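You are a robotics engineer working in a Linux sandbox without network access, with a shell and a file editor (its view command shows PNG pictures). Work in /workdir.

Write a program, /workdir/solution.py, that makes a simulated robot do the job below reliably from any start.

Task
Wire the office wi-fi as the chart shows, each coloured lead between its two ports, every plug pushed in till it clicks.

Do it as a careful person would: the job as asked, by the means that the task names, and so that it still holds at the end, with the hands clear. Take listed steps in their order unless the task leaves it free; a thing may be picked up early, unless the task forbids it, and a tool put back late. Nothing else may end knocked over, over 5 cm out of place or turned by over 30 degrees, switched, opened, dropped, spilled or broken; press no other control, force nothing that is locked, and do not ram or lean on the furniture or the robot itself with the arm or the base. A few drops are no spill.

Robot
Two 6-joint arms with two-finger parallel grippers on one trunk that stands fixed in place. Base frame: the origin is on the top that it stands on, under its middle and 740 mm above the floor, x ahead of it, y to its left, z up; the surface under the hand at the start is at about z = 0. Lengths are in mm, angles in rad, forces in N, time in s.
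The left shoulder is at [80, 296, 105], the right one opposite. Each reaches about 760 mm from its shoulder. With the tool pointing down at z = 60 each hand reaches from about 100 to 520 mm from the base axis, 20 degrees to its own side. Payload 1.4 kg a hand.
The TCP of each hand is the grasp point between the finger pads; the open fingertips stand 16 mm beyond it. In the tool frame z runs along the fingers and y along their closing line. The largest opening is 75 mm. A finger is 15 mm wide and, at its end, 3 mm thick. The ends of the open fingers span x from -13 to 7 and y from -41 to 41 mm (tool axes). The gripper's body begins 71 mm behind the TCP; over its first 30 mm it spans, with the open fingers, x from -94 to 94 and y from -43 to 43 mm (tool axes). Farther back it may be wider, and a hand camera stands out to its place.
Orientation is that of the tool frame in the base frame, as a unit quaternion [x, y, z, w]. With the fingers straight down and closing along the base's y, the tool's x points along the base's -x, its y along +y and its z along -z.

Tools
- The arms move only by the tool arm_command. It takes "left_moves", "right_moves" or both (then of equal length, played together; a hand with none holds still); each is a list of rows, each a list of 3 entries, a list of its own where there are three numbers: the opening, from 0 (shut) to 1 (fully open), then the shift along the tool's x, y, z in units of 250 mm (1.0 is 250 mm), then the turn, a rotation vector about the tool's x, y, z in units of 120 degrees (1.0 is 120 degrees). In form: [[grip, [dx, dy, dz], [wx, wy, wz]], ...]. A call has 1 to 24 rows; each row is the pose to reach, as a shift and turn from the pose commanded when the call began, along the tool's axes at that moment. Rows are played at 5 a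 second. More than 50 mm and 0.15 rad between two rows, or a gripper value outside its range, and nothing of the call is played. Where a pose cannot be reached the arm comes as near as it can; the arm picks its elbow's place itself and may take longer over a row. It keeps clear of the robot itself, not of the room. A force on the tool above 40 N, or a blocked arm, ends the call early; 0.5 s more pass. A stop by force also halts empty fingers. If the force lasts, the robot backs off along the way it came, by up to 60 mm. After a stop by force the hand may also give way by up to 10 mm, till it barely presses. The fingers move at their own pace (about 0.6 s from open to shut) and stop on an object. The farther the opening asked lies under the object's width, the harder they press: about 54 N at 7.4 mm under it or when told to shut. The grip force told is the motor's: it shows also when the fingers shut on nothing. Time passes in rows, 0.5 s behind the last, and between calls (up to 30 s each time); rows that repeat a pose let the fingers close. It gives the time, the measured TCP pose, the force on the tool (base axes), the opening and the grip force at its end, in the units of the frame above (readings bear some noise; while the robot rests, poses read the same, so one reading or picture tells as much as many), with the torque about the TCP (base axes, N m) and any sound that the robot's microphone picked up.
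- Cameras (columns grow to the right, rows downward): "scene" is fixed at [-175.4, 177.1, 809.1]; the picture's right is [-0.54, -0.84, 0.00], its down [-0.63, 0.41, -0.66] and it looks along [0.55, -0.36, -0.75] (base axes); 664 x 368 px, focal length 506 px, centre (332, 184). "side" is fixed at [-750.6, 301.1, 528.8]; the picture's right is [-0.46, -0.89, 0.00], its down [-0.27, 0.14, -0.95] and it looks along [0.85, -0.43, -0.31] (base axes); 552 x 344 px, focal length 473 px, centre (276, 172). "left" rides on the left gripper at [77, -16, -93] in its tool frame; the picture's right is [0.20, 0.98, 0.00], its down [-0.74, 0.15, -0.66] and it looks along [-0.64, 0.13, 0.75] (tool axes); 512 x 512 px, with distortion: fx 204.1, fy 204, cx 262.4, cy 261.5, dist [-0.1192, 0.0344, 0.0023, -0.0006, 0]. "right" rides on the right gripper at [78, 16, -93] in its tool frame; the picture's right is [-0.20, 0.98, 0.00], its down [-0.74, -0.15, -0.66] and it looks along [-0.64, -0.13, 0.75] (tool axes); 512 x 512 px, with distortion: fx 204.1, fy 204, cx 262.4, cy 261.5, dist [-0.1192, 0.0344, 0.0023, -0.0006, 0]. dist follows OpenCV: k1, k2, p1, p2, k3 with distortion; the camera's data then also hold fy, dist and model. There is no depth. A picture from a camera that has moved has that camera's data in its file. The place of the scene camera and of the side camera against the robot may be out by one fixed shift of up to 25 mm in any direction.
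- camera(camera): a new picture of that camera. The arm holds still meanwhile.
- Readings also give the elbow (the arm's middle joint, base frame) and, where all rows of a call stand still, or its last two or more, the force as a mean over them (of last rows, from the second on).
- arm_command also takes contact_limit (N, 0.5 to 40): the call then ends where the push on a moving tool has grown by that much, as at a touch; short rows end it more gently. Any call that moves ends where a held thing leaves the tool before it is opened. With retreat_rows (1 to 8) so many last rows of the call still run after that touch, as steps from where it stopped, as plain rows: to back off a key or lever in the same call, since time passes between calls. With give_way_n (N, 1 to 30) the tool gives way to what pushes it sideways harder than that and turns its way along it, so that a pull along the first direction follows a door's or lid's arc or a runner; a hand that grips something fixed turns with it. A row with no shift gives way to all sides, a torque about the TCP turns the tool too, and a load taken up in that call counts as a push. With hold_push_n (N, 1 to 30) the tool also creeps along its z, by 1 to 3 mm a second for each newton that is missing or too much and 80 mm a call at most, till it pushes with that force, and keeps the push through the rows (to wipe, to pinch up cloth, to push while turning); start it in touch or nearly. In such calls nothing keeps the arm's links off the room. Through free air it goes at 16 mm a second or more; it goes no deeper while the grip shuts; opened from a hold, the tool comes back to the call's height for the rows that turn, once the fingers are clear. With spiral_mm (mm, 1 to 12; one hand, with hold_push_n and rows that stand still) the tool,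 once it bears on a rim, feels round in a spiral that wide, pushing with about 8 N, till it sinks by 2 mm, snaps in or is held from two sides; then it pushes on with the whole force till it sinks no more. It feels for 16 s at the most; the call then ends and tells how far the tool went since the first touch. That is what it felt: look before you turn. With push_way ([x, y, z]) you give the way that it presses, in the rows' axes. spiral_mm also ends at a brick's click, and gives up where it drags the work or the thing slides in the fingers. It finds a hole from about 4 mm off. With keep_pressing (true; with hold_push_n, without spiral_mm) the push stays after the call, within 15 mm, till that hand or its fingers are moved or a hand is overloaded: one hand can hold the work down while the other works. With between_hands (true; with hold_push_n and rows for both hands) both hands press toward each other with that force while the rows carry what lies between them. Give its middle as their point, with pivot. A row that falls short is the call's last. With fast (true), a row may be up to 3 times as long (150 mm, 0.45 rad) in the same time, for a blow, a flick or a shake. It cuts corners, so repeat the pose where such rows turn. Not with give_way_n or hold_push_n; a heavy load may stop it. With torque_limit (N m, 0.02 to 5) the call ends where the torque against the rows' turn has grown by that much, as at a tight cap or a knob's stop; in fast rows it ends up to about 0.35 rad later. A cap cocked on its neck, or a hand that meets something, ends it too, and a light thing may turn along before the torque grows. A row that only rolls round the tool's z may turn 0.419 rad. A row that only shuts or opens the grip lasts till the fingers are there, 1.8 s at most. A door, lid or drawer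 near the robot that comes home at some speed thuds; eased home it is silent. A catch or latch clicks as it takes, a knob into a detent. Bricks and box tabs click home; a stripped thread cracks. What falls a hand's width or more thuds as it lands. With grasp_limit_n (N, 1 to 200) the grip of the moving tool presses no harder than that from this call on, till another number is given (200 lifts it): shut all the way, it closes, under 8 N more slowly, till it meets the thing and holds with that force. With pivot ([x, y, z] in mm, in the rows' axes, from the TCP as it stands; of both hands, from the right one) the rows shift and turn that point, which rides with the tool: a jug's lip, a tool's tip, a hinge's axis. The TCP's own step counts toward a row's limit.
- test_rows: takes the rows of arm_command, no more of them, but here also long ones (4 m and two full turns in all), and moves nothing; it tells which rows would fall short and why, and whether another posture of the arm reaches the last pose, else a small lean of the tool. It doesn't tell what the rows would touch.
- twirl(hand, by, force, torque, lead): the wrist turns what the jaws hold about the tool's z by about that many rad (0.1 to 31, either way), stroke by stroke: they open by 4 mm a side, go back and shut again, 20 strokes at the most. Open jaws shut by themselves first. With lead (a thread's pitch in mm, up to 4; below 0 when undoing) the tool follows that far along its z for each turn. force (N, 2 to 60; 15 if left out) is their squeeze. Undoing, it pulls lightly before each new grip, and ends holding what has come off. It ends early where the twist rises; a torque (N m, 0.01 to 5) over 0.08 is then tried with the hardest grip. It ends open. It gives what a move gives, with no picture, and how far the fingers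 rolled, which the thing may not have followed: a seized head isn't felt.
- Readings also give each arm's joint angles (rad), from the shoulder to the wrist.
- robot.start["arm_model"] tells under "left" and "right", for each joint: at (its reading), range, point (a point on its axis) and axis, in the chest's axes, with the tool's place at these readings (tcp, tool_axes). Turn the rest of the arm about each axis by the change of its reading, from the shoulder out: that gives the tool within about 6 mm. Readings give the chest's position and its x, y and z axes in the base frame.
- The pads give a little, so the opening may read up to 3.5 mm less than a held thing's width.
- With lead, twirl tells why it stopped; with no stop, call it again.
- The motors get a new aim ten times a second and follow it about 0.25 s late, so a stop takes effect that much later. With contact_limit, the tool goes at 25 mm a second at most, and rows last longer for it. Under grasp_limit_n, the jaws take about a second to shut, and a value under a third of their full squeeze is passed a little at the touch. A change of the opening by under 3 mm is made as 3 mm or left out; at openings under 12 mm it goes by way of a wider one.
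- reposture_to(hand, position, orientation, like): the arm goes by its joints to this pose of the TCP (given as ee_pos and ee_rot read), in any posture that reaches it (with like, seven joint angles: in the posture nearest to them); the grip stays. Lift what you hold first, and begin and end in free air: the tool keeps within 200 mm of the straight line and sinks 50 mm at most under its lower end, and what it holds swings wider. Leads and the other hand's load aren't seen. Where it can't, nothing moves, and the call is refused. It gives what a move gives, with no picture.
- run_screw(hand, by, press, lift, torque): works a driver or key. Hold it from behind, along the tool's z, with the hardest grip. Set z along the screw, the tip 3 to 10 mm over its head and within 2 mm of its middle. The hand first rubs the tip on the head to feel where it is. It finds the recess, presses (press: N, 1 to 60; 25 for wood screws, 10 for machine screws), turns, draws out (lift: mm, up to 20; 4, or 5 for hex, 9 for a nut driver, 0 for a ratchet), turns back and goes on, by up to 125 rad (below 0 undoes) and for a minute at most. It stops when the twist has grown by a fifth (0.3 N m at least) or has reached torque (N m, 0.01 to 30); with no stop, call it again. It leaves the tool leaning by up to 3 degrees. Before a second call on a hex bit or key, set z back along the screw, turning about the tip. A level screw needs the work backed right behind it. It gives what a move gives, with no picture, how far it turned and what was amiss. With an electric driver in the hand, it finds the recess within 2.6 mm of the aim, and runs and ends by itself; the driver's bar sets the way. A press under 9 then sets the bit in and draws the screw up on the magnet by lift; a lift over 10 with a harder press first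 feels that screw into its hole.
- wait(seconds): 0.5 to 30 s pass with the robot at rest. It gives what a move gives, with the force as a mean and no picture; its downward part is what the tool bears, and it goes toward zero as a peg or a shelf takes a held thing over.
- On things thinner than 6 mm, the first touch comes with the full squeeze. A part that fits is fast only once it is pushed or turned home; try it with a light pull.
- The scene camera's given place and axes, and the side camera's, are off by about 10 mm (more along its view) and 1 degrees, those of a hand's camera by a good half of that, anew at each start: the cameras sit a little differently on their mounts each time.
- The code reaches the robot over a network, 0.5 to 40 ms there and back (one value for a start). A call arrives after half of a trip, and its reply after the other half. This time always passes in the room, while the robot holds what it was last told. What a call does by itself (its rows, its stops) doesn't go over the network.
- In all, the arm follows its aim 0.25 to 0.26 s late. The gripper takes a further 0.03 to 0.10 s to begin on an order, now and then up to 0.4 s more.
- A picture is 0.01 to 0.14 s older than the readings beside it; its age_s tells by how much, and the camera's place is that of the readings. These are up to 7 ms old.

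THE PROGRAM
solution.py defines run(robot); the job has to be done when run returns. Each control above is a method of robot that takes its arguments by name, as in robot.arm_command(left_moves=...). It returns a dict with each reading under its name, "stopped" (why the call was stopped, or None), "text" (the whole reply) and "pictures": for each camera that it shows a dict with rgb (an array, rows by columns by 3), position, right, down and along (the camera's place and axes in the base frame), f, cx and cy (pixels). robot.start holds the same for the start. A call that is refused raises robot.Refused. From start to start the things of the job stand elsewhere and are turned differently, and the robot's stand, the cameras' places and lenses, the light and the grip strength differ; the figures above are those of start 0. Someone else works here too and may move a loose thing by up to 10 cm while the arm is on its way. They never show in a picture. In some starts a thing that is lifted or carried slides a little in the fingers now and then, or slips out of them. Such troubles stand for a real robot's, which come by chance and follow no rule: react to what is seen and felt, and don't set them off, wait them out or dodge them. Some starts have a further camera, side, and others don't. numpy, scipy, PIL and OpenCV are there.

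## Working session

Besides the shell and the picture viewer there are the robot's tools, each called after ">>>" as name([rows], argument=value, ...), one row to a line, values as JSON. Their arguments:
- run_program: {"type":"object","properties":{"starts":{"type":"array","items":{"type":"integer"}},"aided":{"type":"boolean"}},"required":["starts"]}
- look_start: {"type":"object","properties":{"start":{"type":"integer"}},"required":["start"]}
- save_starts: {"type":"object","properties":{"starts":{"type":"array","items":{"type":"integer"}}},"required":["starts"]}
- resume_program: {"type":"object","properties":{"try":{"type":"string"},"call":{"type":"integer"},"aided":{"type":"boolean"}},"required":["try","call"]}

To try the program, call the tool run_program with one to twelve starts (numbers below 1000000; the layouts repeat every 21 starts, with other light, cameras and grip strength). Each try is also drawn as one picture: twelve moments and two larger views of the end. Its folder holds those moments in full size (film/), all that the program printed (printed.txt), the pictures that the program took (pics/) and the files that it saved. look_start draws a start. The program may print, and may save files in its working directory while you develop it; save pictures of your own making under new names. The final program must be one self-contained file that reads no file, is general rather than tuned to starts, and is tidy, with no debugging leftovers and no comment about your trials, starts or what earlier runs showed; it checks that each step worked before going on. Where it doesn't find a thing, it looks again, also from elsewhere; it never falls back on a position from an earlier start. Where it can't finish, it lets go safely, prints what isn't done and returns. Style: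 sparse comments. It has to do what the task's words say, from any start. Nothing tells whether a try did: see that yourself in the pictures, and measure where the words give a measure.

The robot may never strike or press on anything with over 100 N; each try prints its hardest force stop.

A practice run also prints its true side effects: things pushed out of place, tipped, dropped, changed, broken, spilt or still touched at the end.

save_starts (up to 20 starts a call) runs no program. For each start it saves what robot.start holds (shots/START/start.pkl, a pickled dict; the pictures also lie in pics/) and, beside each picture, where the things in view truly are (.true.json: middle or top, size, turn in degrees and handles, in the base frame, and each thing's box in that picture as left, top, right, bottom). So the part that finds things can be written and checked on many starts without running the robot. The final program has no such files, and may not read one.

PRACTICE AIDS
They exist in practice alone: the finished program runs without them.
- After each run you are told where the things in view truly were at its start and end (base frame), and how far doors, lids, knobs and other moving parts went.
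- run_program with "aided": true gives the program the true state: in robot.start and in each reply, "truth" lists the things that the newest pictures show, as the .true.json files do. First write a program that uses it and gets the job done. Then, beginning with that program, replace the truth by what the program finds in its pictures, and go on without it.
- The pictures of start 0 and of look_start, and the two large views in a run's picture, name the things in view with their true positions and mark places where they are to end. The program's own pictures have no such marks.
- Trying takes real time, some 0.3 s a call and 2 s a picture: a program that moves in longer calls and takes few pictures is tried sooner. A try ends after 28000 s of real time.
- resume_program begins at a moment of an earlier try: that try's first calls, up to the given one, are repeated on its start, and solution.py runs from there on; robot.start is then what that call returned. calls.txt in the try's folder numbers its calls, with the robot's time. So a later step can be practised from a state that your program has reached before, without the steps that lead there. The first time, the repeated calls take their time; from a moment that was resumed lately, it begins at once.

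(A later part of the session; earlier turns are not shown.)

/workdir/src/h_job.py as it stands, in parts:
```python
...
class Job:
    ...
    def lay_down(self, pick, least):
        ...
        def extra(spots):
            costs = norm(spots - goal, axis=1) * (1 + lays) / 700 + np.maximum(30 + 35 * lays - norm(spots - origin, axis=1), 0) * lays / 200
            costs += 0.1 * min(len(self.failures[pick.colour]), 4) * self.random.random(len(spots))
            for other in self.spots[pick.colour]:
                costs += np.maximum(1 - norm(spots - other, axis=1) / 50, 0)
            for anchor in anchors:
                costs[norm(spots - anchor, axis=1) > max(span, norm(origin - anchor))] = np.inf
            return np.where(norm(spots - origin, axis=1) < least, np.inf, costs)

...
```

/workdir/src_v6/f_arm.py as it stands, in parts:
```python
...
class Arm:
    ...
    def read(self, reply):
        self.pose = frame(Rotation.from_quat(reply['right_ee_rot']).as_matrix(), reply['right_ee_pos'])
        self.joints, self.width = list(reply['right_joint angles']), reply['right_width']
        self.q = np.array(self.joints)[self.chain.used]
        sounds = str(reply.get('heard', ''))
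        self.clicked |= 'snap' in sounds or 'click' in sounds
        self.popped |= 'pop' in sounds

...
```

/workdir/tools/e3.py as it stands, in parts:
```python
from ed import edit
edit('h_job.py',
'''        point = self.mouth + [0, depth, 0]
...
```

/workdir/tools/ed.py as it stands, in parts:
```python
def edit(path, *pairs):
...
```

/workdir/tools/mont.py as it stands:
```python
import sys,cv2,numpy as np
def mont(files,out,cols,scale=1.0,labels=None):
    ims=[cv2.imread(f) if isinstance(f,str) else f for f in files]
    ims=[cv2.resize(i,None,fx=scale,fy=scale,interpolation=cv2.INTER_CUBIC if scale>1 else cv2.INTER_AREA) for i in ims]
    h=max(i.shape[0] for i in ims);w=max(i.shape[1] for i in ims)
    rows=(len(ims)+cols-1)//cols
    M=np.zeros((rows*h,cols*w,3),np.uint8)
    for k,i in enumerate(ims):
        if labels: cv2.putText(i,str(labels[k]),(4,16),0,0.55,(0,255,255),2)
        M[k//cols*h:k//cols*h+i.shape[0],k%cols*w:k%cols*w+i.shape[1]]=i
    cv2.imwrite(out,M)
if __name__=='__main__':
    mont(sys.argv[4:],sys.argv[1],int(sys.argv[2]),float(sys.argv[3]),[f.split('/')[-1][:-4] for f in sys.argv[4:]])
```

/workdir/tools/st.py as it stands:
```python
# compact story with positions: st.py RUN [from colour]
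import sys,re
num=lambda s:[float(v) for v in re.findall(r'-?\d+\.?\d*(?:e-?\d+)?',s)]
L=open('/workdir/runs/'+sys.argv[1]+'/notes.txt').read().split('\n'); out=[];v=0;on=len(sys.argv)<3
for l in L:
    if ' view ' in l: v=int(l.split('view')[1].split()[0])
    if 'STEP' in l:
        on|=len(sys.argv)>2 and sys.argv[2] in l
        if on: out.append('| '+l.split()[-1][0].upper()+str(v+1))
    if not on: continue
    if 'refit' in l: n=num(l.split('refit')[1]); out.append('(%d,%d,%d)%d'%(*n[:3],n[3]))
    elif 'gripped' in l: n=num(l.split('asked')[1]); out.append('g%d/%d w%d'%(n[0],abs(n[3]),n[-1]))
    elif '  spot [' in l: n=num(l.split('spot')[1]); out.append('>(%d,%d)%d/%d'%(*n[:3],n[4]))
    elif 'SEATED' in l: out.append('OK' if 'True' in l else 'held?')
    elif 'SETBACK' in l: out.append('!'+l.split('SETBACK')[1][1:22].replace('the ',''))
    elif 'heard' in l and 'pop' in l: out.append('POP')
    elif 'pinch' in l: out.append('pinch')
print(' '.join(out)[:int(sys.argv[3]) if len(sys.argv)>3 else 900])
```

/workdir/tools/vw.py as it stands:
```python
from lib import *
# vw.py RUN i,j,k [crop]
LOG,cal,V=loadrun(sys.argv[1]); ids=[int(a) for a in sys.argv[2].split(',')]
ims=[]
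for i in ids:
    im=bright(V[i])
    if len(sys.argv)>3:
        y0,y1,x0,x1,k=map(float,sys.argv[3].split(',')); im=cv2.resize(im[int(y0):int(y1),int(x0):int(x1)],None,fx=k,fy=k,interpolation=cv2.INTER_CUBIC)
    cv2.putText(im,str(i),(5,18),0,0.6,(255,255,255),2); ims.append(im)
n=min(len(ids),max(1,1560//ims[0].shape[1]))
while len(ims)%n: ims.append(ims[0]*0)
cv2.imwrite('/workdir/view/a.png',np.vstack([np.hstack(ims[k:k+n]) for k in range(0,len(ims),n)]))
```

>>> run_program(starts=[195,216,237,206,189,201,186,133,134,135])

```text
start 195: the program ran to its end; ended at 498 s after 321 calls; force stops 0; side effects: none; picture: runs/038_start195/film.png
truly, at the start (base frame, mm): red lead middle [189.0, -141.0, 3.0]; yellow lead middle [232.0, -120.0, 5.0]; yellow plug middle [297.0, -220.0, 6.0], turned -139.0 degrees; yellow plug middle [318.0, -201.0, 6.0], turned -142.0 degrees; blue lead middle [455.0, -346.0, 4.0]; blue plug middle [379.0, -254.0, 6.0], turned 32.0 degrees; blue plug middle [411.0, -235.0, 6.0], turned 29.0 degrees; green lead middle [496.0, -414.0, 3.0]; green plug middle [361.0, -378.0, 6.0], turned 66.0 degrees; green plug middle [377.0, -346.0, 7.0], turned 69.0 degrees; wiring chart middle [541.0, 17.0, 163.0], turned -45.0 degrees
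truly, at the end (base frame, mm): red lead middle [140.0, -83.0, 27.0]; red plug middle [300.0, -88.0, 39.0], turned -140.0 degrees; red plug middle [132.0, 82.0, 38.0], turned -44.0 degrees; yellow lead middle [200.0, -140.0, 21.0]; yellow plug middle [339.0, -124.0, 38.0], turned -45.0 degrees; yellow plug middle [217.0, -2.0, 38.0], turned -45.0 degrees; blue lead middle [390.0, -286.0, 23.0]; blue plug middle [500.0, -285.0, 38.0], turned -46.0 degrees; blue plug middle [378.0, -162.0, 38.0], turned -45.0 degrees; green lead middle [443.0, -318.0, 27.0]; green plug middle [416.0, -201.0, 38.0], turned -45.0 degrees; green plug middle [592.0, -376.0, 38.0], turned -45.0 degrees; wiring chart middle [541.0, 17.0, 163.0], turned -45.0 degrees
All four leads are plugged in.

start 216: the program ran to its end; ended at 480 s after 295 calls; force stops 0; side effects: none; picture: runs/038_start216/film.png
truly, at the start (base frame, mm): red lead middle [189.0, -141.0, 3.0]; red plug middle [211.0, -277.0, 6.0], turned -162.0 degrees; red plug middle [247.0, -265.0, 6.0], turned -160.0 degrees; yellow lead middle [232.0, -120.0, 5.0]; yellow plug middle [297.0, -220.0, 6.0], turned -139.0 degrees; yellow plug middle [318.0, -201.0, 6.0], turned -142.0 degrees; blue lead middle [455.0, -346.0, 4.0]; blue plug middle [379.0, -254.0, 6.0], turned 32.0 degrees; blue plug middle [411.0, -235.0, 6.0], turned 29.0 degrees; green lead middle [496.0, -414.0, 3.0]; green plug middle [361.0, -378.0, 6.0], turned 66.0 degrees; green plug middle [377.0, -346.0, 7.0], turned 69.0 degrees; wiring chart middle [541.0, 17.0, 163.0], turned -45.0 degrees
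truly, at the end (base frame, mm): red lead middle [142.0, -84.0, 22.0]; red plug middle [300.0, -87.0, 39.0], turned -45.0 degrees; red plug middle [131.0, 82.0, 38.0], turned -44.0 degrees; yellow lead middle [201.0, -140.0, 20.0]; yellow plug middle [339.0, -125.0, 38.0], turned -45.0 degrees; yellow plug middle [218.0, -2.0, 38.0], turned -45.0 degrees; blue lead middle [383.0, -281.0, 24.0]; blue plug middle [377.0, -162.0, 38.0], turned -47.0 degrees; blue plug middle [500.0, -285.0, 38.0], turned -45.0 degrees; green lead middle [456.0, -336.0, 29.0]; green plug middle [416.0, -201.0, 38.0], turned -45.0 degrees; green plug middle [592.0, -377.0, 38.0], turned -45.0 degrees; wiring chart middle [541.0, 17.0, 163.0], turned -45.0 degrees
All four leads are plugged in.

start 237: the program ran to its end; ended at 562 s after 349 calls; force stops 0; side effects: none; picture: runs/038_start237/film.png
truly, at the start (base frame, mm): red lead middle [189.0, -141.0, 3.0]; red plug middle [211.0, -277.0, 6.0], turned -162.0 degrees; red plug middle [247.0, -265.0, 6.0], turned -160.0 degrees; yellow lead middle [232.0, -120.0, 5.0]; yellow plug middle [297.0, -220.0, 6.0], turned -139.0 degrees; yellow plug middle [318.0, -201.0, 6.0], turned -142.0 degrees; blue lead middle [455.0, -346.0, 4.0]; blue plug middle [379.0, -254.0, 6.0], turned 32.0 degrees; blue plug middle [411.0, -235.0, 6.0], turned 29.0 degrees; green lead middle [496.0, -414.0, 3.0]; green plug middle [361.0, -378.0, 6.0], turned 66.0 degrees; green plug middle [377.0, -346.0, 7.0], turned 69.0 degrees; wiring chart middle [541.0, 17.0, 163.0], turned -45.0 degrees
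truly, at the end (base frame, mm): red lead middle [140.0, -83.0, 26.0]; red plug middle [300.0, -88.0, 38.0], turned -3.0 degrees; red plug middle [132.0, 81.0, 38.0], turned -43.0 degrees; yellow lead middle [201.0, -140.0, 20.0]; yellow plug middle [339.0, -125.0, 38.0], turned -45.0 degrees; yellow plug middle [217.0, -3.0, 38.0], turned -45.0 degrees; blue lead middle [383.0, -287.0, 22.0]; blue plug middle [378.0, -163.0, 38.0], turned -42.0 degrees; blue plug middle [500.0, -285.0, 38.0], turned -45.0 degrees; green lead middle [451.0, -340.0, 26.0]; green plug middle [416.0, -200.0, 38.0], turned -45.0 degrees; green plug middle [592.0, -376.0, 38.0], turned -45.0 degrees; wiring chart middle [541.0, 17.0, 163.0], turned -45.0 degrees
Setback: the plug did not go home.
All four leads are plugged in.

start 206: the program ran to its end; ended at 1754 s after 1230 calls; force stops 1, the hardest at 40 N; side effects: none; picture: runs/038_start206/film.png
truly, at the start (base frame, mm): red lead middle [24.0, -141.0, 3.0]; red plug middle [151.0, -195.0, 6.0], turned -105.0 degrees; red plug middle [160.0, -158.0, 6.0], turned -105.0 degrees; yellow lead middle [182.0, -111.0, 3.0]; yellow plug middle [291.0, -161.0, 6.0], turned -106.0 degrees; yellow plug middle [301.0, -125.0, 6.0], turned -106.0 degrees; blue lead middle [509.0, -327.0, 3.0]; blue plug middle [404.0, -279.0, 6.0], turned 65.0 degrees; blue plug middle [420.0, -245.0, 6.0], turned 65.0 degrees; green lead middle [344.0, -307.0, 3.0]; green plug middle [209.0, -289.0, 6.0], turned 80.0 degrees; green plug middle [215.0, -252.0, 6.0], turned 80.0 degrees; wiring chart middle [541.0, 17.0, 163.0], turned -45.0 degrees
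truly, at the end (base frame, mm): red lead middle [190.0, -95.0, 22.0]; red plug middle [301.0, -88.0, 39.0], turned -43.0 degrees; red plug middle [132.0, 81.0, 38.0], turned -43.0 degrees; yellow lead middle [258.0, -111.0, 39.0]; yellow plug middle [338.0, -124.0, 38.0], turned -48.0 degrees; yellow plug middle [243.0, -181.0, 7.0], turned 59.0 degrees; blue lead middle [386.0, -297.0, 18.0]; blue plug middle [378.0, -164.0, 38.0], turned -42.0 degrees; blue plug middle [500.0, -285.0, 38.0], turned -46.0 degrees; green lead middle [401.0, -269.0, 38.0]; green plug middle [271.0, -132.0, 17.0], turned -108.0 degrees; green plug middle [590.0, -376.0, 38.0], turned 129.0 degrees; wiring chart middle [541.0, 17.0, 163.0], turned -45.0 degrees
Setback: the arm was stopped on its way.
Setback: the plug did not go home.
Setback: the plug did not go home.
Setback: the plug is not where it was seen.
Setback: the fingers met something on their way down.
Setback: no free place for the plug.
Setback: the plug did not go home.
Setback: the fingers met something on their way down.
Setback: the arm was stopped.
Setback: the fingers met something on their way down.
Setback: the fingers met something on their way down.
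Setback: the fingers met something on their way down.
Setback: the fingers met something on their way down.
Setback: the fingers met something on their way down.
Setback: the fingers shut on nothing.
Setback: the plug did not go home.
Setback: the fingers met something on their way down.
Setback: the fingers met something on their way down.
Setback: the fingers met something on their way down.
Setback: the fingers met something on their way down.
Setback: the cord is not where it was seen.
Setback: the plug is not where it was seen.
Setback: the plug is not where it was seen.
Not done: no plug is home in fibre modem LAN, router LAN 2.

start 189: the program ran to its end; ended at 561 s after 354 calls; force stops 0; side effects: none; picture: runs/038_start189/film.png
truly, at the start (base frame, mm): red lead middle [160.0, -60.0, 4.0]; red plug middle [162.0, -197.0, 6.0], turned -173.0 degrees; red plug middle [200.0, -191.0, 6.0], turned -170.0 degrees; yellow lead middle [118.0, -87.0, 5.0]; yellow plug middle [241.0, -104.0, 7.0], turned -91.0 degrees; yellow plug middle [228.0, -77.0, 6.0], turned -104.0 degrees; blue lead middle [488.0, -296.0, 3.0]; blue plug middle [394.0, -252.0, 6.0], turned 80.0 degrees; blue plug middle [400.0, -214.0, 6.0], turned 80.0 degrees; green lead middle [337.0, -316.0, 3.0]; green plug middle [279.0, -189.0, 6.0], turned 17.0 degrees; green plug middle [315.0, -178.0, 6.0], turned 17.0 degrees; wiring chart middle [519.0, 33.0, 163.0], turned -42.0 degrees
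truly, at the end (base frame, mm): red lead middle [157.0, -39.0, 24.0]; red plug middle [299.0, -88.0, 38.0], turned -47.0 degrees; red plug middle [132.0, 81.0, 38.0], turned -41.0 degrees; yellow lead middle [217.0, -66.0, 31.0]; yellow plug middle [339.0, -124.0, 38.0], turned -47.0 degrees; yellow plug middle [218.0, -2.0, 38.0], turned -45.0 degrees; blue lead middle [400.0, -229.0, 22.0]; blue plug middle [377.0, -163.0, 37.0], turned -45.0 degrees; blue plug middle [500.0, -285.0, 38.0], turned -45.0 degrees; green lead middle [419.0, -374.0, 19.0]; green plug middle [416.0, -201.0, 38.0], turned -45.0 degrees; green plug middle [592.0, -377.0, 38.0], turned -45.0 degrees; wiring chart middle [519.0, 33.0, 163.0], turned -42.0 degrees
Setback: the plug did not go home.
All four leads are plugged in.

start 201: the program ran to its end; ended at 450 s after 274 calls; force stops 0; side effects: none; picture: runs/038_start201/film.png
truly, at the start (base frame, mm): red lead middle [160.0, -14.0, 3.0]; red plug middle [197.0, -147.0, 6.0], turned -157.0 degrees; red plug middle [232.0, -132.0, 6.0], turned -157.0 degrees; yellow lead middle [270.0, -20.0, 3.0]; yellow plug middle [312.0, -119.0, 6.0], turned -168.0 degrees; yellow plug middle [349.0, -111.0, 6.0], turned -168.0 degrees; blue lead middle [462.0, -289.0, 3.0]; blue plug middle [403.0, -186.0, 6.0], turned 20.0 degrees; blue plug middle [438.0, -173.0, 6.0], turned 19.0 degrees; green lead middle [439.0, -379.0, 3.0]; green plug middle [312.0, -325.0, 6.0], turned 60.0 degrees; green plug middle [331.0, -292.0, 6.0], turned 57.0 degrees; wiring chart middle [575.0, 50.0, 163.0], turned -45.0 degrees
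truly, at the end (base frame, mm): red lead middle [161.0, -49.0, 26.0]; red plug middle [335.0, -52.0, 38.0], turned -46.0 degrees; red plug middle [167.0, 117.0, 38.0], turned -45.0 degrees; yellow lead middle [246.0, -111.0, 19.0]; yellow plug middle [375.0, -89.0, 38.0], turned -46.0 degrees; yellow plug middle [253.0, 33.0, 38.0], turned -45.0 degrees; blue lead middle [408.0, -255.0, 21.0]; blue plug middle [536.0, -249.0, 38.0], turned -45.0 degrees; blue plug middle [413.0, -127.0, 38.0], turned -45.0 degrees; green lead middle [454.0, -338.0, 19.0]; green plug middle [452.0, -165.0, 38.0], turned -45.0 degrees; green plug middle [628.0, -341.0, 38.0], turned -45.0 degrees; wiring chart middle [575.0, 50.0, 163.0], turned -45.0 degrees
Setback: the fingers met something on their way down.
All four leads are plugged in.

start 186: the program ran to its end; ended at 356 s after 219 calls; force stops 0; side effects: none; picture: runs/038_start186/film.png
truly, at the start (base frame, mm): red lead middle [120.0, -150.0, 3.0]; red plug middle [209.0, -255.0, 6.0], turned -132.0 degrees; red plug middle [234.0, -227.0, 6.0], turned -132.0 degrees; yellow lead middle [159.0, -2.0, 3.0]; yellow plug middle [204.0, -112.0, 6.0], turned -151.0 degrees; yellow plug middle [237.0, -93.0, 6.0], turned -151.0 degrees; blue lead middle [439.0, -324.0, 4.0]; blue plug middle [353.0, -244.0, 6.0], turned 37.0 degrees; blue plug middle [381.0, -217.0, 6.0], turned 37.0 degrees; green lead middle [497.0, -433.0, 3.0]; green plug middle [372.0, -367.0, 6.0], turned 55.0 degrees; green plug middle [398.0, -340.0, 7.0], turned 57.0 degrees; wiring chart middle [560.0, 5.0, 163.0], turned -45.0 degrees
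truly, at the end (base frame, mm): red lead middle [130.0, -88.0, 20.0]; red plug middle [300.0, -88.0, 39.0], turned -45.0 degrees; red plug middle [131.0, 82.0, 38.0], turned -45.0 degrees; yellow lead middle [203.0, -141.0, 20.0]; yellow plug middle [339.0, -124.0, 38.0], turned -45.0 degrees; yellow plug middle [217.0, -2.0, 38.0], turned -45.0 degrees; blue lead middle [396.0, -315.0, 28.0]; blue plug middle [378.0, -162.0, 38.0], turned -45.0 degrees; blue plug middle [500.0, -285.0, 38.0], turned -45.0 degrees; green lead middle [420.0, -361.0, 24.0]; green plug middle [416.0, -200.0, 38.0], turned -45.0 degrees; green plug middle [592.0, -376.0, 38.0], turned -46.0 degrees; wiring chart middle [560.0, 5.0, 163.0], turned -45.0 degrees
All four leads are plugged in.

start 133: the program ran to its end; ended at 389 s after 277 calls; force stops 0; side effects: none; picture: runs/038_start133/film.png
truly, at the start (base frame, mm): red lead middle [141.0, -60.0, 3.0]; red plug middle [144.0, -197.0, 6.0], turned -171.0 degrees; red plug middle [182.0, -191.0, 6.0], turned -171.0 degrees; yellow lead middle [162.0, -152.0, 7.0]; yellow plug middle [273.0, -189.0, 6.0], turned -100.0 degrees; yellow plug middle [280.0, -152.0, 6.0], turned -100.0 degrees; blue lead middle [457.0, -365.0, 3.0]; blue plug middle [391.0, -265.0, 6.0], turned 24.0 degrees; blue plug middle [426.0, -250.0, 6.0], turned 24.0 degrees; green lead middle [335.0, -432.0, 3.0]; green plug middle [257.0, -317.0, 6.0], turned 26.0 degrees; green plug middle [291.0, -301.0, 6.0], turned 26.0 degrees; wiring chart middle [541.0, 17.0, 163.0], turned -45.0 degrees
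truly, at the end (base frame, mm): red lead middle [138.0, -81.0, 28.0]; red plug middle [300.0, -88.0, 38.0], turned 116.0 degrees; red plug middle [132.0, 81.0, 39.0], turned -44.0 degrees; yellow lead middle [202.0, -142.0, 26.0]; yellow plug middle [339.0, -124.0, 38.0], turned -48.0 degrees; yellow plug middle [218.0, -2.0, 38.0], turned -45.0 degrees; blue lead middle [363.0, -300.0, 20.0]; blue plug middle [378.0, -162.0, 38.0], turned -45.0 degrees; blue plug middle [500.0, -284.0, 38.0], turned -45.0 degrees; green lead middle [419.0, -374.0, 19.0]; green plug middle [416.0, -200.0, 38.0], turned -45.0 degrees; green plug middle [592.0, -376.0, 38.0], turned -45.0 degrees; wiring chart middle [541.0, 17.0, 163.0], turned -45.0 degrees
All four leads are plugged in.

start 134: the program ran to its end; ended at 387 s after 241 calls; force stops 0; side effects: none; picture: runs/038_start134/film.png
truly, at the start (base frame, mm): red lead middle [186.0, -113.0, 3.0]; red plug middle [220.0, -246.0, 6.0], turned -157.0 degrees; red plug middle [255.0, -232.0, 6.0], turned -157.0 degrees; yellow lead middle [151.0, -148.0, 5.0]; yellow plug middle [266.0, -167.0, 7.0], turned -89.0 degrees; yellow plug middle [272.0, -129.0, 6.0], turned -90.0 degrees; blue lead middle [491.0, -323.0, 3.0]; blue plug middle [400.0, -247.0, 6.0], turned 41.0 degrees; blue plug middle [428.0, -222.0, 6.0], turned 41.0 degrees; green lead middle [443.0, -364.0, 3.0]; green plug middle [333.0, -279.0, 6.0], turned 45.0 degrees; green plug middle [360.0, -252.0, 6.0], turned 45.0 degrees; wiring chart middle [541.0, 17.0, 163.0], turned -45.0 degrees
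truly, at the end (base frame, mm): red lead middle [139.0, -82.0, 27.0]; red plug middle [300.0, -88.0, 38.0], turned 93.0 degrees; red plug middle [131.0, 82.0, 38.0], turned -44.0 degrees; yellow lead middle [197.0, -137.0, 24.0]; yellow plug middle [339.0, -124.0, 38.0], turned -48.0 degrees; yellow plug middle [218.0, -2.0, 38.0], turned -45.0 degrees; blue lead middle [367.0, -247.0, 61.0]; blue plug middle [499.0, -284.0, 38.0], turned -49.0 degrees; blue plug middle [378.0, -162.0, 38.0], turned -45.0 degrees; green lead middle [419.0, -374.0, 19.0]; green plug middle [416.0, -201.0, 38.0], turned -45.0 degrees; green plug middle [592.0, -377.0, 38.0], turned -45.0 degrees; wiring chart middle [541.0, 17.0, 163.0], turned -45.0 degrees
All four leads are plugged in.

start 135: the program ran to its end; ended at 369 s after 239 calls; force stops 0; side effects: none; picture: runs/038_start135/film.png
truly, at the start (base frame, mm): red lead middle [148.0, -80.0, 4.0]; red plug middle [177.0, -216.0, 6.0], turned -163.0 degrees; red plug middle [228.0, -193.0, 6.0], turned -150.0 degrees; yellow lead middle [160.0, -46.0, 4.0]; yellow plug middle [222.0, -141.0, 7.0], turned -133.0 degrees; yellow plug middle [254.0, -126.0, 6.0], turned -136.0 degrees; blue lead middle [496.0, -327.0, 3.0]; blue plug middle [406.0, -249.0, 6.0], turned 40.0 degrees; blue plug middle [435.0, -225.0, 6.0], turned 40.0 degrees; green lead middle [375.0, -352.0, 3.0]; green plug middle [285.0, -246.0, 6.0], turned 32.0 degrees; green plug middle [317.0, -226.0, 6.0], turned 32.0 degrees; wiring chart middle [560.0, -5.0, 163.0], turned -46.0 degrees
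truly, at the end (base frame, mm): red lead middle [147.0, -66.0, 34.0]; red plug middle [300.0, -88.0, 38.0], turned -45.0 degrees; red plug middle [131.0, 82.0, 38.0], turned -44.0 degrees; yellow lead middle [193.0, -84.0, 36.0]; yellow plug middle [339.0, -124.0, 38.0], turned -48.0 degrees; yellow plug middle [217.0, -2.0, 38.0], turned -45.0 degrees; blue lead middle [375.0, -291.0, 24.0]; blue plug middle [500.0, -284.0, 38.0], turned -45.0 degrees; blue plug middle [378.0, -163.0, 37.0], turned -43.0 degrees; green lead middle [416.0, -371.0, 18.0]; green plug middle [416.0, -200.0, 38.0], turned -45.0 degrees; green plug middle [592.0, -376.0, 38.0], turned -45.0 degrees; wiring chart middle [560.0, -5.0, 163.0], turned -46.0 degrees
All four leads are plugged in.
```

```bash
cd /workdir; cp -r src src_v7; cd tools; python st.py 038_start206 green 1500; echo; for r in 015_start38 017_start59 018_start80 026_start101 028_start122 030_start143; do echo "== $r"; python st.py $r green 700; done
```

```text
| G24 (-23,-186,7)-148 g0/180 w12 >(-143,-81)190/181 | G27 (-141,-84,11)-178 g0/180 w13 >(-156,-54)172/172 | G30 (-158,-56,11)172 g0/180 w12 >(-248,-101)-174/-174 | G33 (-235,-92,9)-174 g-11/0 w13 !arm was stopped o | G36 (-238,-80,8)-178 g-12/0 w12 !plug did not go h >(-208,-185)-155/-145 | G40 (-156,-163,9)-151 g0/180 w13 >(-186,-118)-170/-170 | G43 (-183,-144,6)-167 g-11/0 w12 !plug did not go h >(-183,-84)171/171 | G49 (-180,-90,7)-160 !plug is not where | B52 (125,-63,6)-169 g0/180 w13 >(275,-198)-48/-77 | B55 (115,-42,6)-167 g6/180 w12 >(55,-57)-182/-172 | B59 (54,-59,6)-171 g0/180 w12 >(-5,-89)-226/-187 | B62 (-22,-91,5)-171 g-10/16 w13 OK | B66 (228,-268,5)-113 g-9/24 w13 OK | G71 (-237,-35,9)-179 g0/0 w16 >(-252,-80)-180/-170 | G75 (-258,-79,11)-160 !fingers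 met somet | G78 (-263,-79,9)-159 g-12/0 w16 g-12/0 w10 !no free place for the | G81 (-266,-77,8)-154 g-12/0 w16 g-12/0 w10 >(-266,-212)-140/-131 | G84 (-274,-212,6)-105 g0/0 w17 >(-274,-272)-146/-117 | G87 (-269,-264,7)-105 g-12/16 w12 !plug did not go h >(-119,-114)28/8 | G93 (-112,-98,7)58 g0/0 w13 >(37,-128)-21/9 POP held? | G103 (22,-110,11)4 !fingers met somet | Y115 (-148,-31,6)104 g-11/0 w13 OK | G120 (46,-152,8)13 g-11/8 w11 g-10/8 w10 !arm was stopped | G124 (33,-152,6)10 g18/0 w10 >(183,-152)5/5 | G127 (107,-158,8)7 g-11/0 w11 g-11/0 w10 !fingers met somet | G131 (82,-160,8)5 g-11/0 w11 g-11/0 w10 !fingers met somet | G134 (73,-159,7)5 g-11/0 w11 g-11/0 w10 !fingers met somet | G137 (66,-160,6)3 g-11/0 

== 015_start38
| G33 (-24,-190,7)-145 g0/180 w12 >(125,-250)-38/-67 | G37 (112,-265,7)-72 g-11/0 w12 OK | B43 (126,-61,6)-162 g0/180 w13 >(276,-211)-46/-75 | B47 (115,-42,6)-167 g6/180 w13 >(40,-57)-183/-173 | B52 (42,-59,6)-168 g0/180 w13 >(-2,-74)-227/-188 | B56 (-19,-87,6)-165 g-9/24 w13 OK | B63 (190,-207,4)-113 g0/180 w12 >(280,-237)-51/-71 | B68 (225,-232,7)-99 g-11/16 w13 OK | G76 (119,-277,6)-73 g-11/0 w12 OK
== 017_start59
| G33 (-24,-190,6)-145 g0/180 w13 >(-84,-85)161/171 | G37 (-79,-105,11)-176 g0/180 w13 >(-79,-75)158/168 | G41 (-81,-102,9)-176 g0/180 w13 >(-96,-72)173/173 | G45 (-94,-78,11)172 g0/180 w13 >(-124,-93)178/178 | G49 (-122,-93,9)178 g0/180 w13 >(-122,-63)168/168 | B53 (116,-40,6)-160 g6/180 w13 >(266,-160)-45/-75 | B57 (248,-171,6)-70 g-11/0 w13 OK | B63 (118,-136,5)-98 g0/180 w13 >(223,-136)-33/-52 | B68 (225,-137,5)-28 g-11/0 w13 OK | G74 (-87,-98,8)166 g0/180 w13 >(-87,-68)157/157 | G79 (-88,-76,9)160 g0/180 w13 >(-103,-106)172/172 | G83 (-102,-108,7)170 g-12/0 w12 OK | G89 (14,-217,6)-170 g0/180 w13 >(59,-82)136/136 | G93 (61,-84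,5)150 g-11/0 w12 OK pinch !arm was stopped o pinch !arm was 
== 018_start80
| G33 (-25,-188,7)-143 g0/180 w12 >(124,-248)-37/-67 | G37 (109,-265,7)-74 g-11/0 w12 OK | B44 (117,-39,6)-160 g25/180 w12 >(267,-144)-45/-74 | B48 (136,-59,5)-170 g0/180 w12 >(106,-74)-242/-194 | B53 (100,-70,5)143 g-11/0 w12 OK | B59 (144,-237,5)-113 g0/180 w12 >(249,-252)-61/-70 | B64 (213,-255,7)-84 g-11/0 w12 OK | G70 (54,-215,5)-152 g0/180 w12 >(24,-95)120/149 | G75 (21,-135,7)-170 g0/180 w12 >(21,-90)128/157 | G79 (15,-112,6)168 g-10/8 w12 OK
== 026_start101
| G33 (-24,-189,7)-145 g0/180 w13 >(-144,-84)177/177 | G37 (-139,-91,11)177 g0/180 w13 >(-154,-61)168/168 | G41 (-153,-65,11)170 g0/180 w13 >(-198,-155)-163/-163 | G45 (-194,-155,9)-162 g-11/0 w13 OK | B51 (117,-39,5)-159 g6/180 w13 >(252,-174)-50/-79 | B55 (251,-177,5)-66 g-11/0 w13 OK | B61 (25,-192,5)-128 g0/180 w13 >(160,-252)-49/-69 | B68 (159,-251,5)-66 g-11/0 w12 OK | G74 (18,-224,6)-168 g0/180 w13 >(33,-119)123/142 | G78 (42,-116,6)163 g-10/8 w13 OK
== 028_start122
| G24 (-24,-190,7)-145 g0/180 w13 >(125,-250)-38/-67 | G27 (114,-267,7)-73 g-11/0 w13 OK | B31 (126,-63,6)-161 g0/180 w13 >(276,-213)-46/-75 | B34 (115,-42,6)-168 g6/180 w13 >(40,-57)-183/-174 | B38 (41,-58,6)-168 g0/180 w13 >(191,-178)-32/-71 | B41 (188,-187,6)-65 g-11/0 w13 OK | B45 (265,-123,6)5 g-11/0 w12 OK | G50 (49,-211,5)-154 g0/180 w13 >(19,-76)129/149 | G59 (19,-118,6)-175 g-9/24 w13 OK
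== 030_start143
| G24 (-24,-189,6)-145 g0/180 w12 >(-144,-84)177/177 | G27 (-141,-90,9)176 g-11/0 w13 OK | B31 (116,-40,6)-160 g6/180 w12 >(251,-175)-50/-79 | B34 (249,-177,6)-67 g-11/0 w12 OK | B38 (26,-189,5)-128 g0/180 w13 >(161,-249)-49/-69 | B44 (160,-247,6)-66 g-11/0 w12 OK | G48 (20,-221,6)-168 g0/180 w12 >(50,-86)141/141 | G51 (53,-86,5)152 g-11/0 w12 OK
```

```bash
cd /workdir/tools; cat rl.py; cat lib.py | head -60
```

```text
from lib import *
import re,glob
num=lambda s:[float(v) for v in re.findall(r'-?\d+\.?\d*(?:e-?\d+)?',s)]
def lays(run):
    L=open(f'/workdir/runs/{run}/notes.txt').read().split('\n'); out=[]; vs=[]; cur=None; col=None; cnt={}
    for l in L:
        if ' view ' in l: vs.append(int(l.split('view')[1].split()[0]))
        if 'STEP' in l: col=l.split()[-1]; cur=dict(col=col,opts=[],failed=False)
        elif 'option' in l:
            v=num(l.split('option')[1])[:4]; cur['opts'].append(v); cur['views']=vs[-2:]; cur['port']=next(p for p in PORTS if p in l)
            if out and out[-1]['col']==col and len(out[-1]['next'])<2 and out[-1].get('nv',vs[-1])==vs[-1]: out[-1]['next'].append(v); out[-1]['nv']=vs[-1]
        elif 'refit' in l and cur: v=num(l.split('refit')[1]); cur['P']=heading((*v[:2],LYING_Z),v[3])
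        elif 'gripped' in l and cur: cur['G']=pose_of(num(l.split('gripped')[1])[:6])
        elif 'SETBACK' in l and cur: cur['failed']=True
        elif 'SEATED' in l: cnt[col]=0
        elif '  spot [' in l and cur and 'P' in cur and 'G' in cur:
            cur['spot']=num(l.split('spot')[1]); cur['next']=[]; cur['lays']=cnt.get(col,0); cnt[col]=cur['lays']+1; out.append(cur); cur=None
    return out
def replay(hand,V,d):
    P,col=d['P'],d['col']; job=Job.__new__(Job); job.hand=hand; job.random=np.random.default_rng(0)
    job.seated=V.vs[d['views'][-1]]['seated']; job.lays={col:d['lays']}; job.failures={col:[]}
    job.spots={col:[np.array(o[:2]) for o in d['opts'] if norm(o[:2]-P[:2,3])>12]}
    S=Surround([V[i] for i in d['views']],col,P); pick=Pick(col,d['port'],P,None,S); pick.G=d['G']
    got=[]
    class Done(Exception): pass
    def travel(*a,**k): raise Done
    hand.travel=travel; hand.gets_to=lambda *a:True
    import lib; lib.note=lambda *a:got.append(a)
    try: job.lay_down(pick,30)
    except (Done,Setback): pass
    g=[a for a in got if a[0]=='  spot']
    return S,(np.r_[g[0][1],g[0][3],g[0][5],g[0][7],g[0][9]] if g else None)
if __name__=='__main__':
    ims=[]
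    for arg in sys.argv[1:]:
        run,ks=arg.split(':'); LOG,cal,V=loadrun(run); hand=fakehand(cal); D=lays(run)
        for k,d in enumerate(D):
            if d['col'][0] not in ks or d['failed']: continue
            S,new=replay(hand,V,d); P=d['P']
            print(run,d['col'],P[:2,3].round(),round(wound(d['col'],P)),'turn',round(numbers_of(d['G'])[3]),'old',np.round(d['spot'],1),'new',new if new is None else new.round(1))
            im=cv2.cvtColor(np.uint8(255-np.nan_to_num(S.map,nan=.25)*200),cv2.COLOR_GRAY2BGR)
            px=lambda p:tuple(np.int32((np.array(p[:2])-S.corner)/S.RES))
            def arrow(p,yaw,c): cv2.arrowedLine(im,px(apply(heading((*p,0),yaw),(-25,0,0))),px(apply(heading((*p,0),yaw),(26,0,0))),c,2)
            arrow(P[:2,3],yaw_of(P),(0,160,0)); arrow(d['spot'][:2],d['spot'][2],(255,120,0))
            if new is not None: arrow(new[:2],new[2],(0,0,255)); arrow(new[:2],new[4],(200,0,255))
            cv2.line(im,px((-500,0)),px((500,0)),(0,0,0),1)
            ims.append(cv2.resize(im[::-1],(300,300),interpolation=cv2.INTER_AREA))
    while len(ims)%5: ims.append(ims[0]*0)
    cv2.imwrite('/workdir/view/a.png',np.vstack([np.hstack(ims[k:k+5]) for k in range(0,len(ims),5)]))
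import sys,pickle,time,os
sys.path.insert(0,'/workdir/tools')
from mont import mont
for n in sorted(os.listdir('/workdir/src')):
    if n[1]=='_' and n[0]<'w' and n.endswith('.py'): exec(compile(open('/workdir/src/'+n).read(),n,'exec'))
np.set_printoptions(suppress=True,precision=2,linewidth=200)
U=np.array([1,1,1,57.3,57.3,57.3])
def rpose(r): return frame(Rotation.from_quat(r['right_ee_rot']).as_matrix(),r['right_ee_pos'])
def note(*a):
    if os.environ.get('V'): print(*a)
VERBOSE=False
def overlay(v,colour,pose,half=40,k=4,img=None,C=None,more=()):
    lens=v.lens; C=v.C if C is None else C
    S=SHAPES[colour]; c=lens.project(pose[:3,3],C); o=np.round(c).astype(int)-half
    im=(np.clip(v.rgb/200,0,1)**.7*255).astype(np.uint8) if img is None else np.dstack([np.uint8(img*255)]*3)
    im=np.pad(im,((200,200),(200,200),(0,0)))[max(o[1]+200,0):,max(o[0]+200,0):][:2*half,:2*half]
    im=cv2.resize(im,None,fx=k,fy=k,interpolation=cv2.INTER_CUBIC)[...,::-1].copy()
    for pose,col in [(pose,(255,0,255))][:more is not None]+[(m,(255,255,0)) for m in more or ()]:
        for P in (S.body,S.boot,S.nose): cv2.polylines(im,[np.int32(((lens.outline(apply(pose,P),C)-o+.5)*k-.5)*16)],True,col,1,cv2.LINE_AA,4)
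    return im
def bright(v): return (np.clip(v.rgb/200,0,1)**.7*255).astype(np.uint8)[...,::-1].copy()
class Views:
    def __init__(s,vs,lens,cal): s.vs,s.lens,s.cal=vs,lens,cal
    def __len__(s): return len(s.vs)
    def __getitem__(s,i):
        d=s.vs[i]; v=View.__new__(View); v.__dict__=dict(d); v.lens=s.lens; v.maps={}
        v.rgb=(cv2.imdecode(d['png'],1) if 'png' in d else d['rgb']).astype(np.float32); v.grey=v.rgb.mean(2)
        v.mount=d.get('mount',s.cal.mount); v.hand=hand_mask(s.lens,v.mount,v.width)
        v.hidden=np.unpackbits(d['hidden']).reshape(512,512) if 'hidden' in d else v.hand
        return v
def loadrun(run):
    import json,glob
    run=glob.glob(f'/workdir/runs/{run}')[0]
    LOG,cd,vs,extra=pickle.load(open(f'{run}/log.pkl','rb'))
    j=json.load(open(sorted(glob.glob(f'{run}/pics/*_right.json'))[0])); j['rgb']=np.zeros((512,512,3)); lens=Lens(j)
    cal=Calibration.__new__(Calibration); cal.__dict__=cd; ch=Chain.__new__(Chain); ch.__dict__=cd['chain']; cal.chain=ch; cal.lens=lens; cal.decals=make_decals()
    return LOG,cal,Views(vs,lens,cal)
def fakehand(cal):
    arm=Arm.__new__(Arm); arm.chain=cal.chain; arm.q=cal.chain.zero; arm.slack=np.zeros(6); arm.pose=arm.aim=cal.chain.fk(arm.q); arm.width=arm.opening=60
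    return Hand(arm,cal)
def euler(T): return Rotation.from_matrix(T[:3,:3]).as_euler('ZYX',degrees=True)
def true_plug(v,colour,P):
    """nearest true plug: desk centre, yaw, tilt, raw"""
    best=None
    for t in v.truth or []:
        if t['name']==colour+' plug':
            c=apply(v.base,t['centre']); d=norm(c[:2]-P[:2,3])
            if best is None or d<best[0]: best=(d,c,t)
    return best
```

```bash
cd /workdir/tools; python vw.py 038_start206 24,25,27,28,30,33 0,400,0,512,1; python - <<'E'
import glob,re
num=lambda s:[float(v) for v in re.findall(r'-?\d+\.?\d*(?:e-?\d+)?',s)]
for d in sorted(glob.glob('/workdir/runs/0[123]*')):
    if int(d.split('/')[-1][:3]) not in (18,19,26,28,30,38): continue
    L=open(d+'/notes.txt').read().split('\n'); out=[]
    for l in L:
        if 'STEP' in l: col=l.split()[-1]
        elif '  spot [' in l:
            n=num(l.split('spot')[1])
            if (n[0]<-25 if col in('green','blue') else n[0]>45): out.append('%s(%d,%d)'%(col[0],n[0],n[1]))
    if out: print(d.split('/')[-1],'L%d'%(int(d.split('start')[1])%21),' '.join(out)[:120])
E
```

```text
018_start63 L0 b(-48,-94)
026_start101 L17 g(-144,-84) g(-154,-61) g(-198,-155)
026_start105 L0 b(-30,-88) b(-52,-92)
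030_start126 L0 b(-37,-97)
030_start138 L12 y(74,-113)
030_start143 L17 g(-144,-84)
038_start206 L17 g(-143,-81) g(-156,-54) g(-248,-101) g(-208,-185) g(-186,-118) g(-183,-84) g(-252,-80) g(-266,-212) g(-274,-272) g(-119,
```

View /workdir/view/a.png

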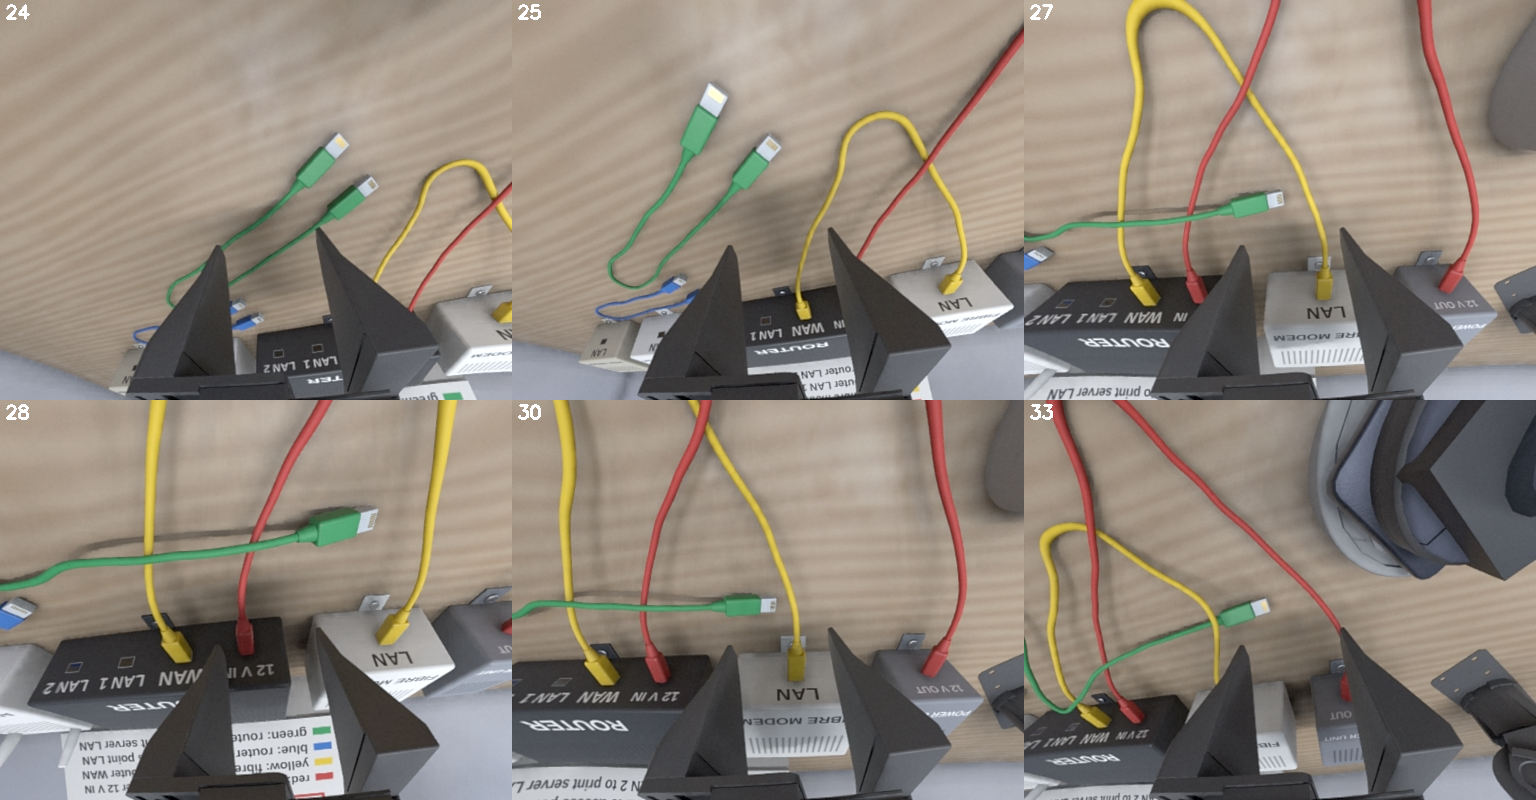

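```bash
cd /workdir/tools; cat > e4.py <<'E'
from ed import edit
edit('h_job.py',
'''            costs += 0.1 * min(len(self.failures[pick.colour]), 4) * self.random.random(len(spots))
''','''            costs += np.maximum(-np.sign(goal[0]) * spots[:, 0] - 10, 0) / 50
            costs += 0.1 * min(len(self.failures[pick.colour]), 4) * self.random.random(len(spots))
''')
E
python e4.py; sed -i "s/round(wound(d\['col'\],P))/round(yaw_of(P))/" rl.py; timeout 550 python rl.py 038_start206:gb 030_start143:gb 028_start122:gb 030_start126:b 038_start189:b 030_start138:y 2>&1 | cut -c1-190 | awk '!/038_start206 green/ || ++n<5'
```

```text
038_start206 green [ -23. -186.] -148 turn 180 old [-143.4  -81.2  190.    82.   181.     1.2] new [ 126.6 -246.2  -39.   -90.   -69.     1.2]
038_start206 green [-142.  -84.] -178 turn 180 old [-156.6  -54.3  172.    71.   172.     2. ] new [-111.6  -84.3 -193.    85.  -183.     4.6]
038_start206 green [-159.  -56.] 173 turn 180 old [-248.7 -101.  -174.    64.  -174.     2.8] new [-68.7 -71.  160.   88.  170.    5.6]
038_start206 green [-157. -164.] -152 turn 180 old [-186.7 -118.8 -170.    80.  -170.     0.9] new [  -6.7 -193.8  -10.  -114.   -59.     3.1]
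038_start206 blue [126. -64.] -170 turn 180 old [ 275.9 -198.7  -48.   -97.   -77.     1.2] new [ 275.9 -198.7  -48.   -97.   -77.     1.2]
038_start206 blue [115. -42.] -168 turn 180 old [  55.3  -57.3 -182.   127.  -172.     2.1] new [  55.3  -57.3 -182.   127.  -172.     2.1]
038_start206 blue [ 54. -59.] -171 turn 180 old [  -5.5  -89.1 -226.   105.  -187.     2.2] new [  -5.5  -89.1 -226.   105.  -187.     2.3]
030_start143 green [ -24. -190.] -145 turn -180 old [-144.2  -84.9  177.    78.   177.     1.1] new [ 125.8 -249.9  -38.   -88.   -67.     1.1]
030_start143 blue [116. -41.] -160 turn -180 old [ 251.3 -175.6  -50.  -103.   -79.     1.4] new [ 251.3 -175.6  -50.  -103.   -79.     1.4]
030_start143 blue [  27. -189.] -129 turn -180 old [ 161.8 -249.4  -49.   -87.   -69.     0.8] new [ 176.8 -174.4  -36.   -85.   -55.     1.2]
030_start143 green [  20. -221.] -168 turn -180 old [ 50.4 -86.5 141.   83.  141.    0.4] new [ 50.4 -86.5 141.   83.  141.    0.4]
028_start122 green [ -24. -190.] -145 turn -180 old [ 125.8 -250.1  -38.   -88.   -67.     1.1] new [ 125.8 -250.1  -38.   -88.   -67.     1.1]
028_start122 blue [127. -63.] -162 turn 180 old [ 276.7 -213.   -46.   -93.   -75.     1.1] new [ 276.7 -213.   -46.   -93.   -75.     1.1]
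028_start122 blue [115. -42.] -168 turn 180 old [  40.3  -57.4 -183.   124.  -174.     2.1] new [  40.3  -57.4 -183.   124.  -174.     2.1]
028_start122 blue [ 41. -59.] -168 turn -180 old [ 191.4 -178.6  -32.   -99.   -71.     1.6] new [ 191.4 -193.6  -32.   -97.   -71.     2. ]
028_start122 green [  49. -212.] -154 turn 180 old [ 19.3 -76.6 129.   85.  149.    0.5] new [ 19.3 -76.6 129.   84.  149.    0.5]
030_start126 blue [103. -63.] -145 turn 180 old [ 178.1 -123.3  -36.  -121.   -84.     1.9] new [  -1.9  -63.3 -189.   120.  -169.     1.8]
030_start126 blue [ 158. -150.] -93 turn -180 old [ 233.2 -134.5  -35.   -85.   -55.     0.4] new [ 233.2 -134.5  -35.   -85.   -55.     0.4]
030_start126 blue [  44. -227.] -93 turn 180 old [ 118.6 -212.4  -36.   -84.   -55.     0.7] new [ 103.6 -227.4  -27.   -84.   -57.     0.5]
038_start189 blue [103. -63.] -145 turn 180 old [ 178.1 -123.2  -35.  -121.   -84.     1.9] new [  -1.9  -63.2 -189.   121.  -169.     1.8]
038_start189 blue [ 158. -148.] -91 turn -180 old [ 232.8 -132.9  -33.   -84.   -53.     0.4] new [ 232.8 -132.9  -33.   -84.   -53.     0.4]
038_start189 blue [ 72. -36.] -151 turn -180 old [ 161.7 -126.1  -47.  -124.   -86.     2.4] new [ 161.7 -126.1  -47.  -124.   -86.     2.4]
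030_start138 yellow [-31. -46.] -33 turn 0 old [ -1.1 -91.5  36.  -84.  -13.    0.6] new [  -1.1 -106.5   33.   -87.   -16.     0.7]
030_start138 yellow [ -24. -136.] 14 turn -180 old [-84.5 -76.4  31.  -47.   41.    1.2] new [-54.5 -76.4  23.  -49.   33.    1.2]
030_start138 yellow [-61. -99.] -35 turn 0 old [  74.1 -113.9  -22.   -79.   -22.     2. ] new [  14.1 -143.9   11.   -83.   -18.     2.4]
030_start138 yellow [ -21. -108.] -55 turn -180 old [ 38.7 -93.1   8.  -86.  -22.    0.5] new [   8.7 -108.1   13.   -95.   -26.     0.6]
030_start138 yellow [-60. -45.] -20 turn 0 old [ -15.2 -104.9   30.   -83.    -9.     0.4] new [-15.2 -89.9  18.  -85.  -11.    0.4]
```

```bash
cd /workdir/tools; sed -i 's|spots\[:, 0\] - 10, 0) / 50|spots[:, 0] - 35, 0) / 45|' ../src/h_job.py; grep -n "35, 0) / 45" ../src/h_job.py; ./build.sh z_dev.py
```

```text
307:            costs += np.maximum(-np.sign(goal[0]) * spots[:, 0] - 35, 0) / 45
built 2087
```

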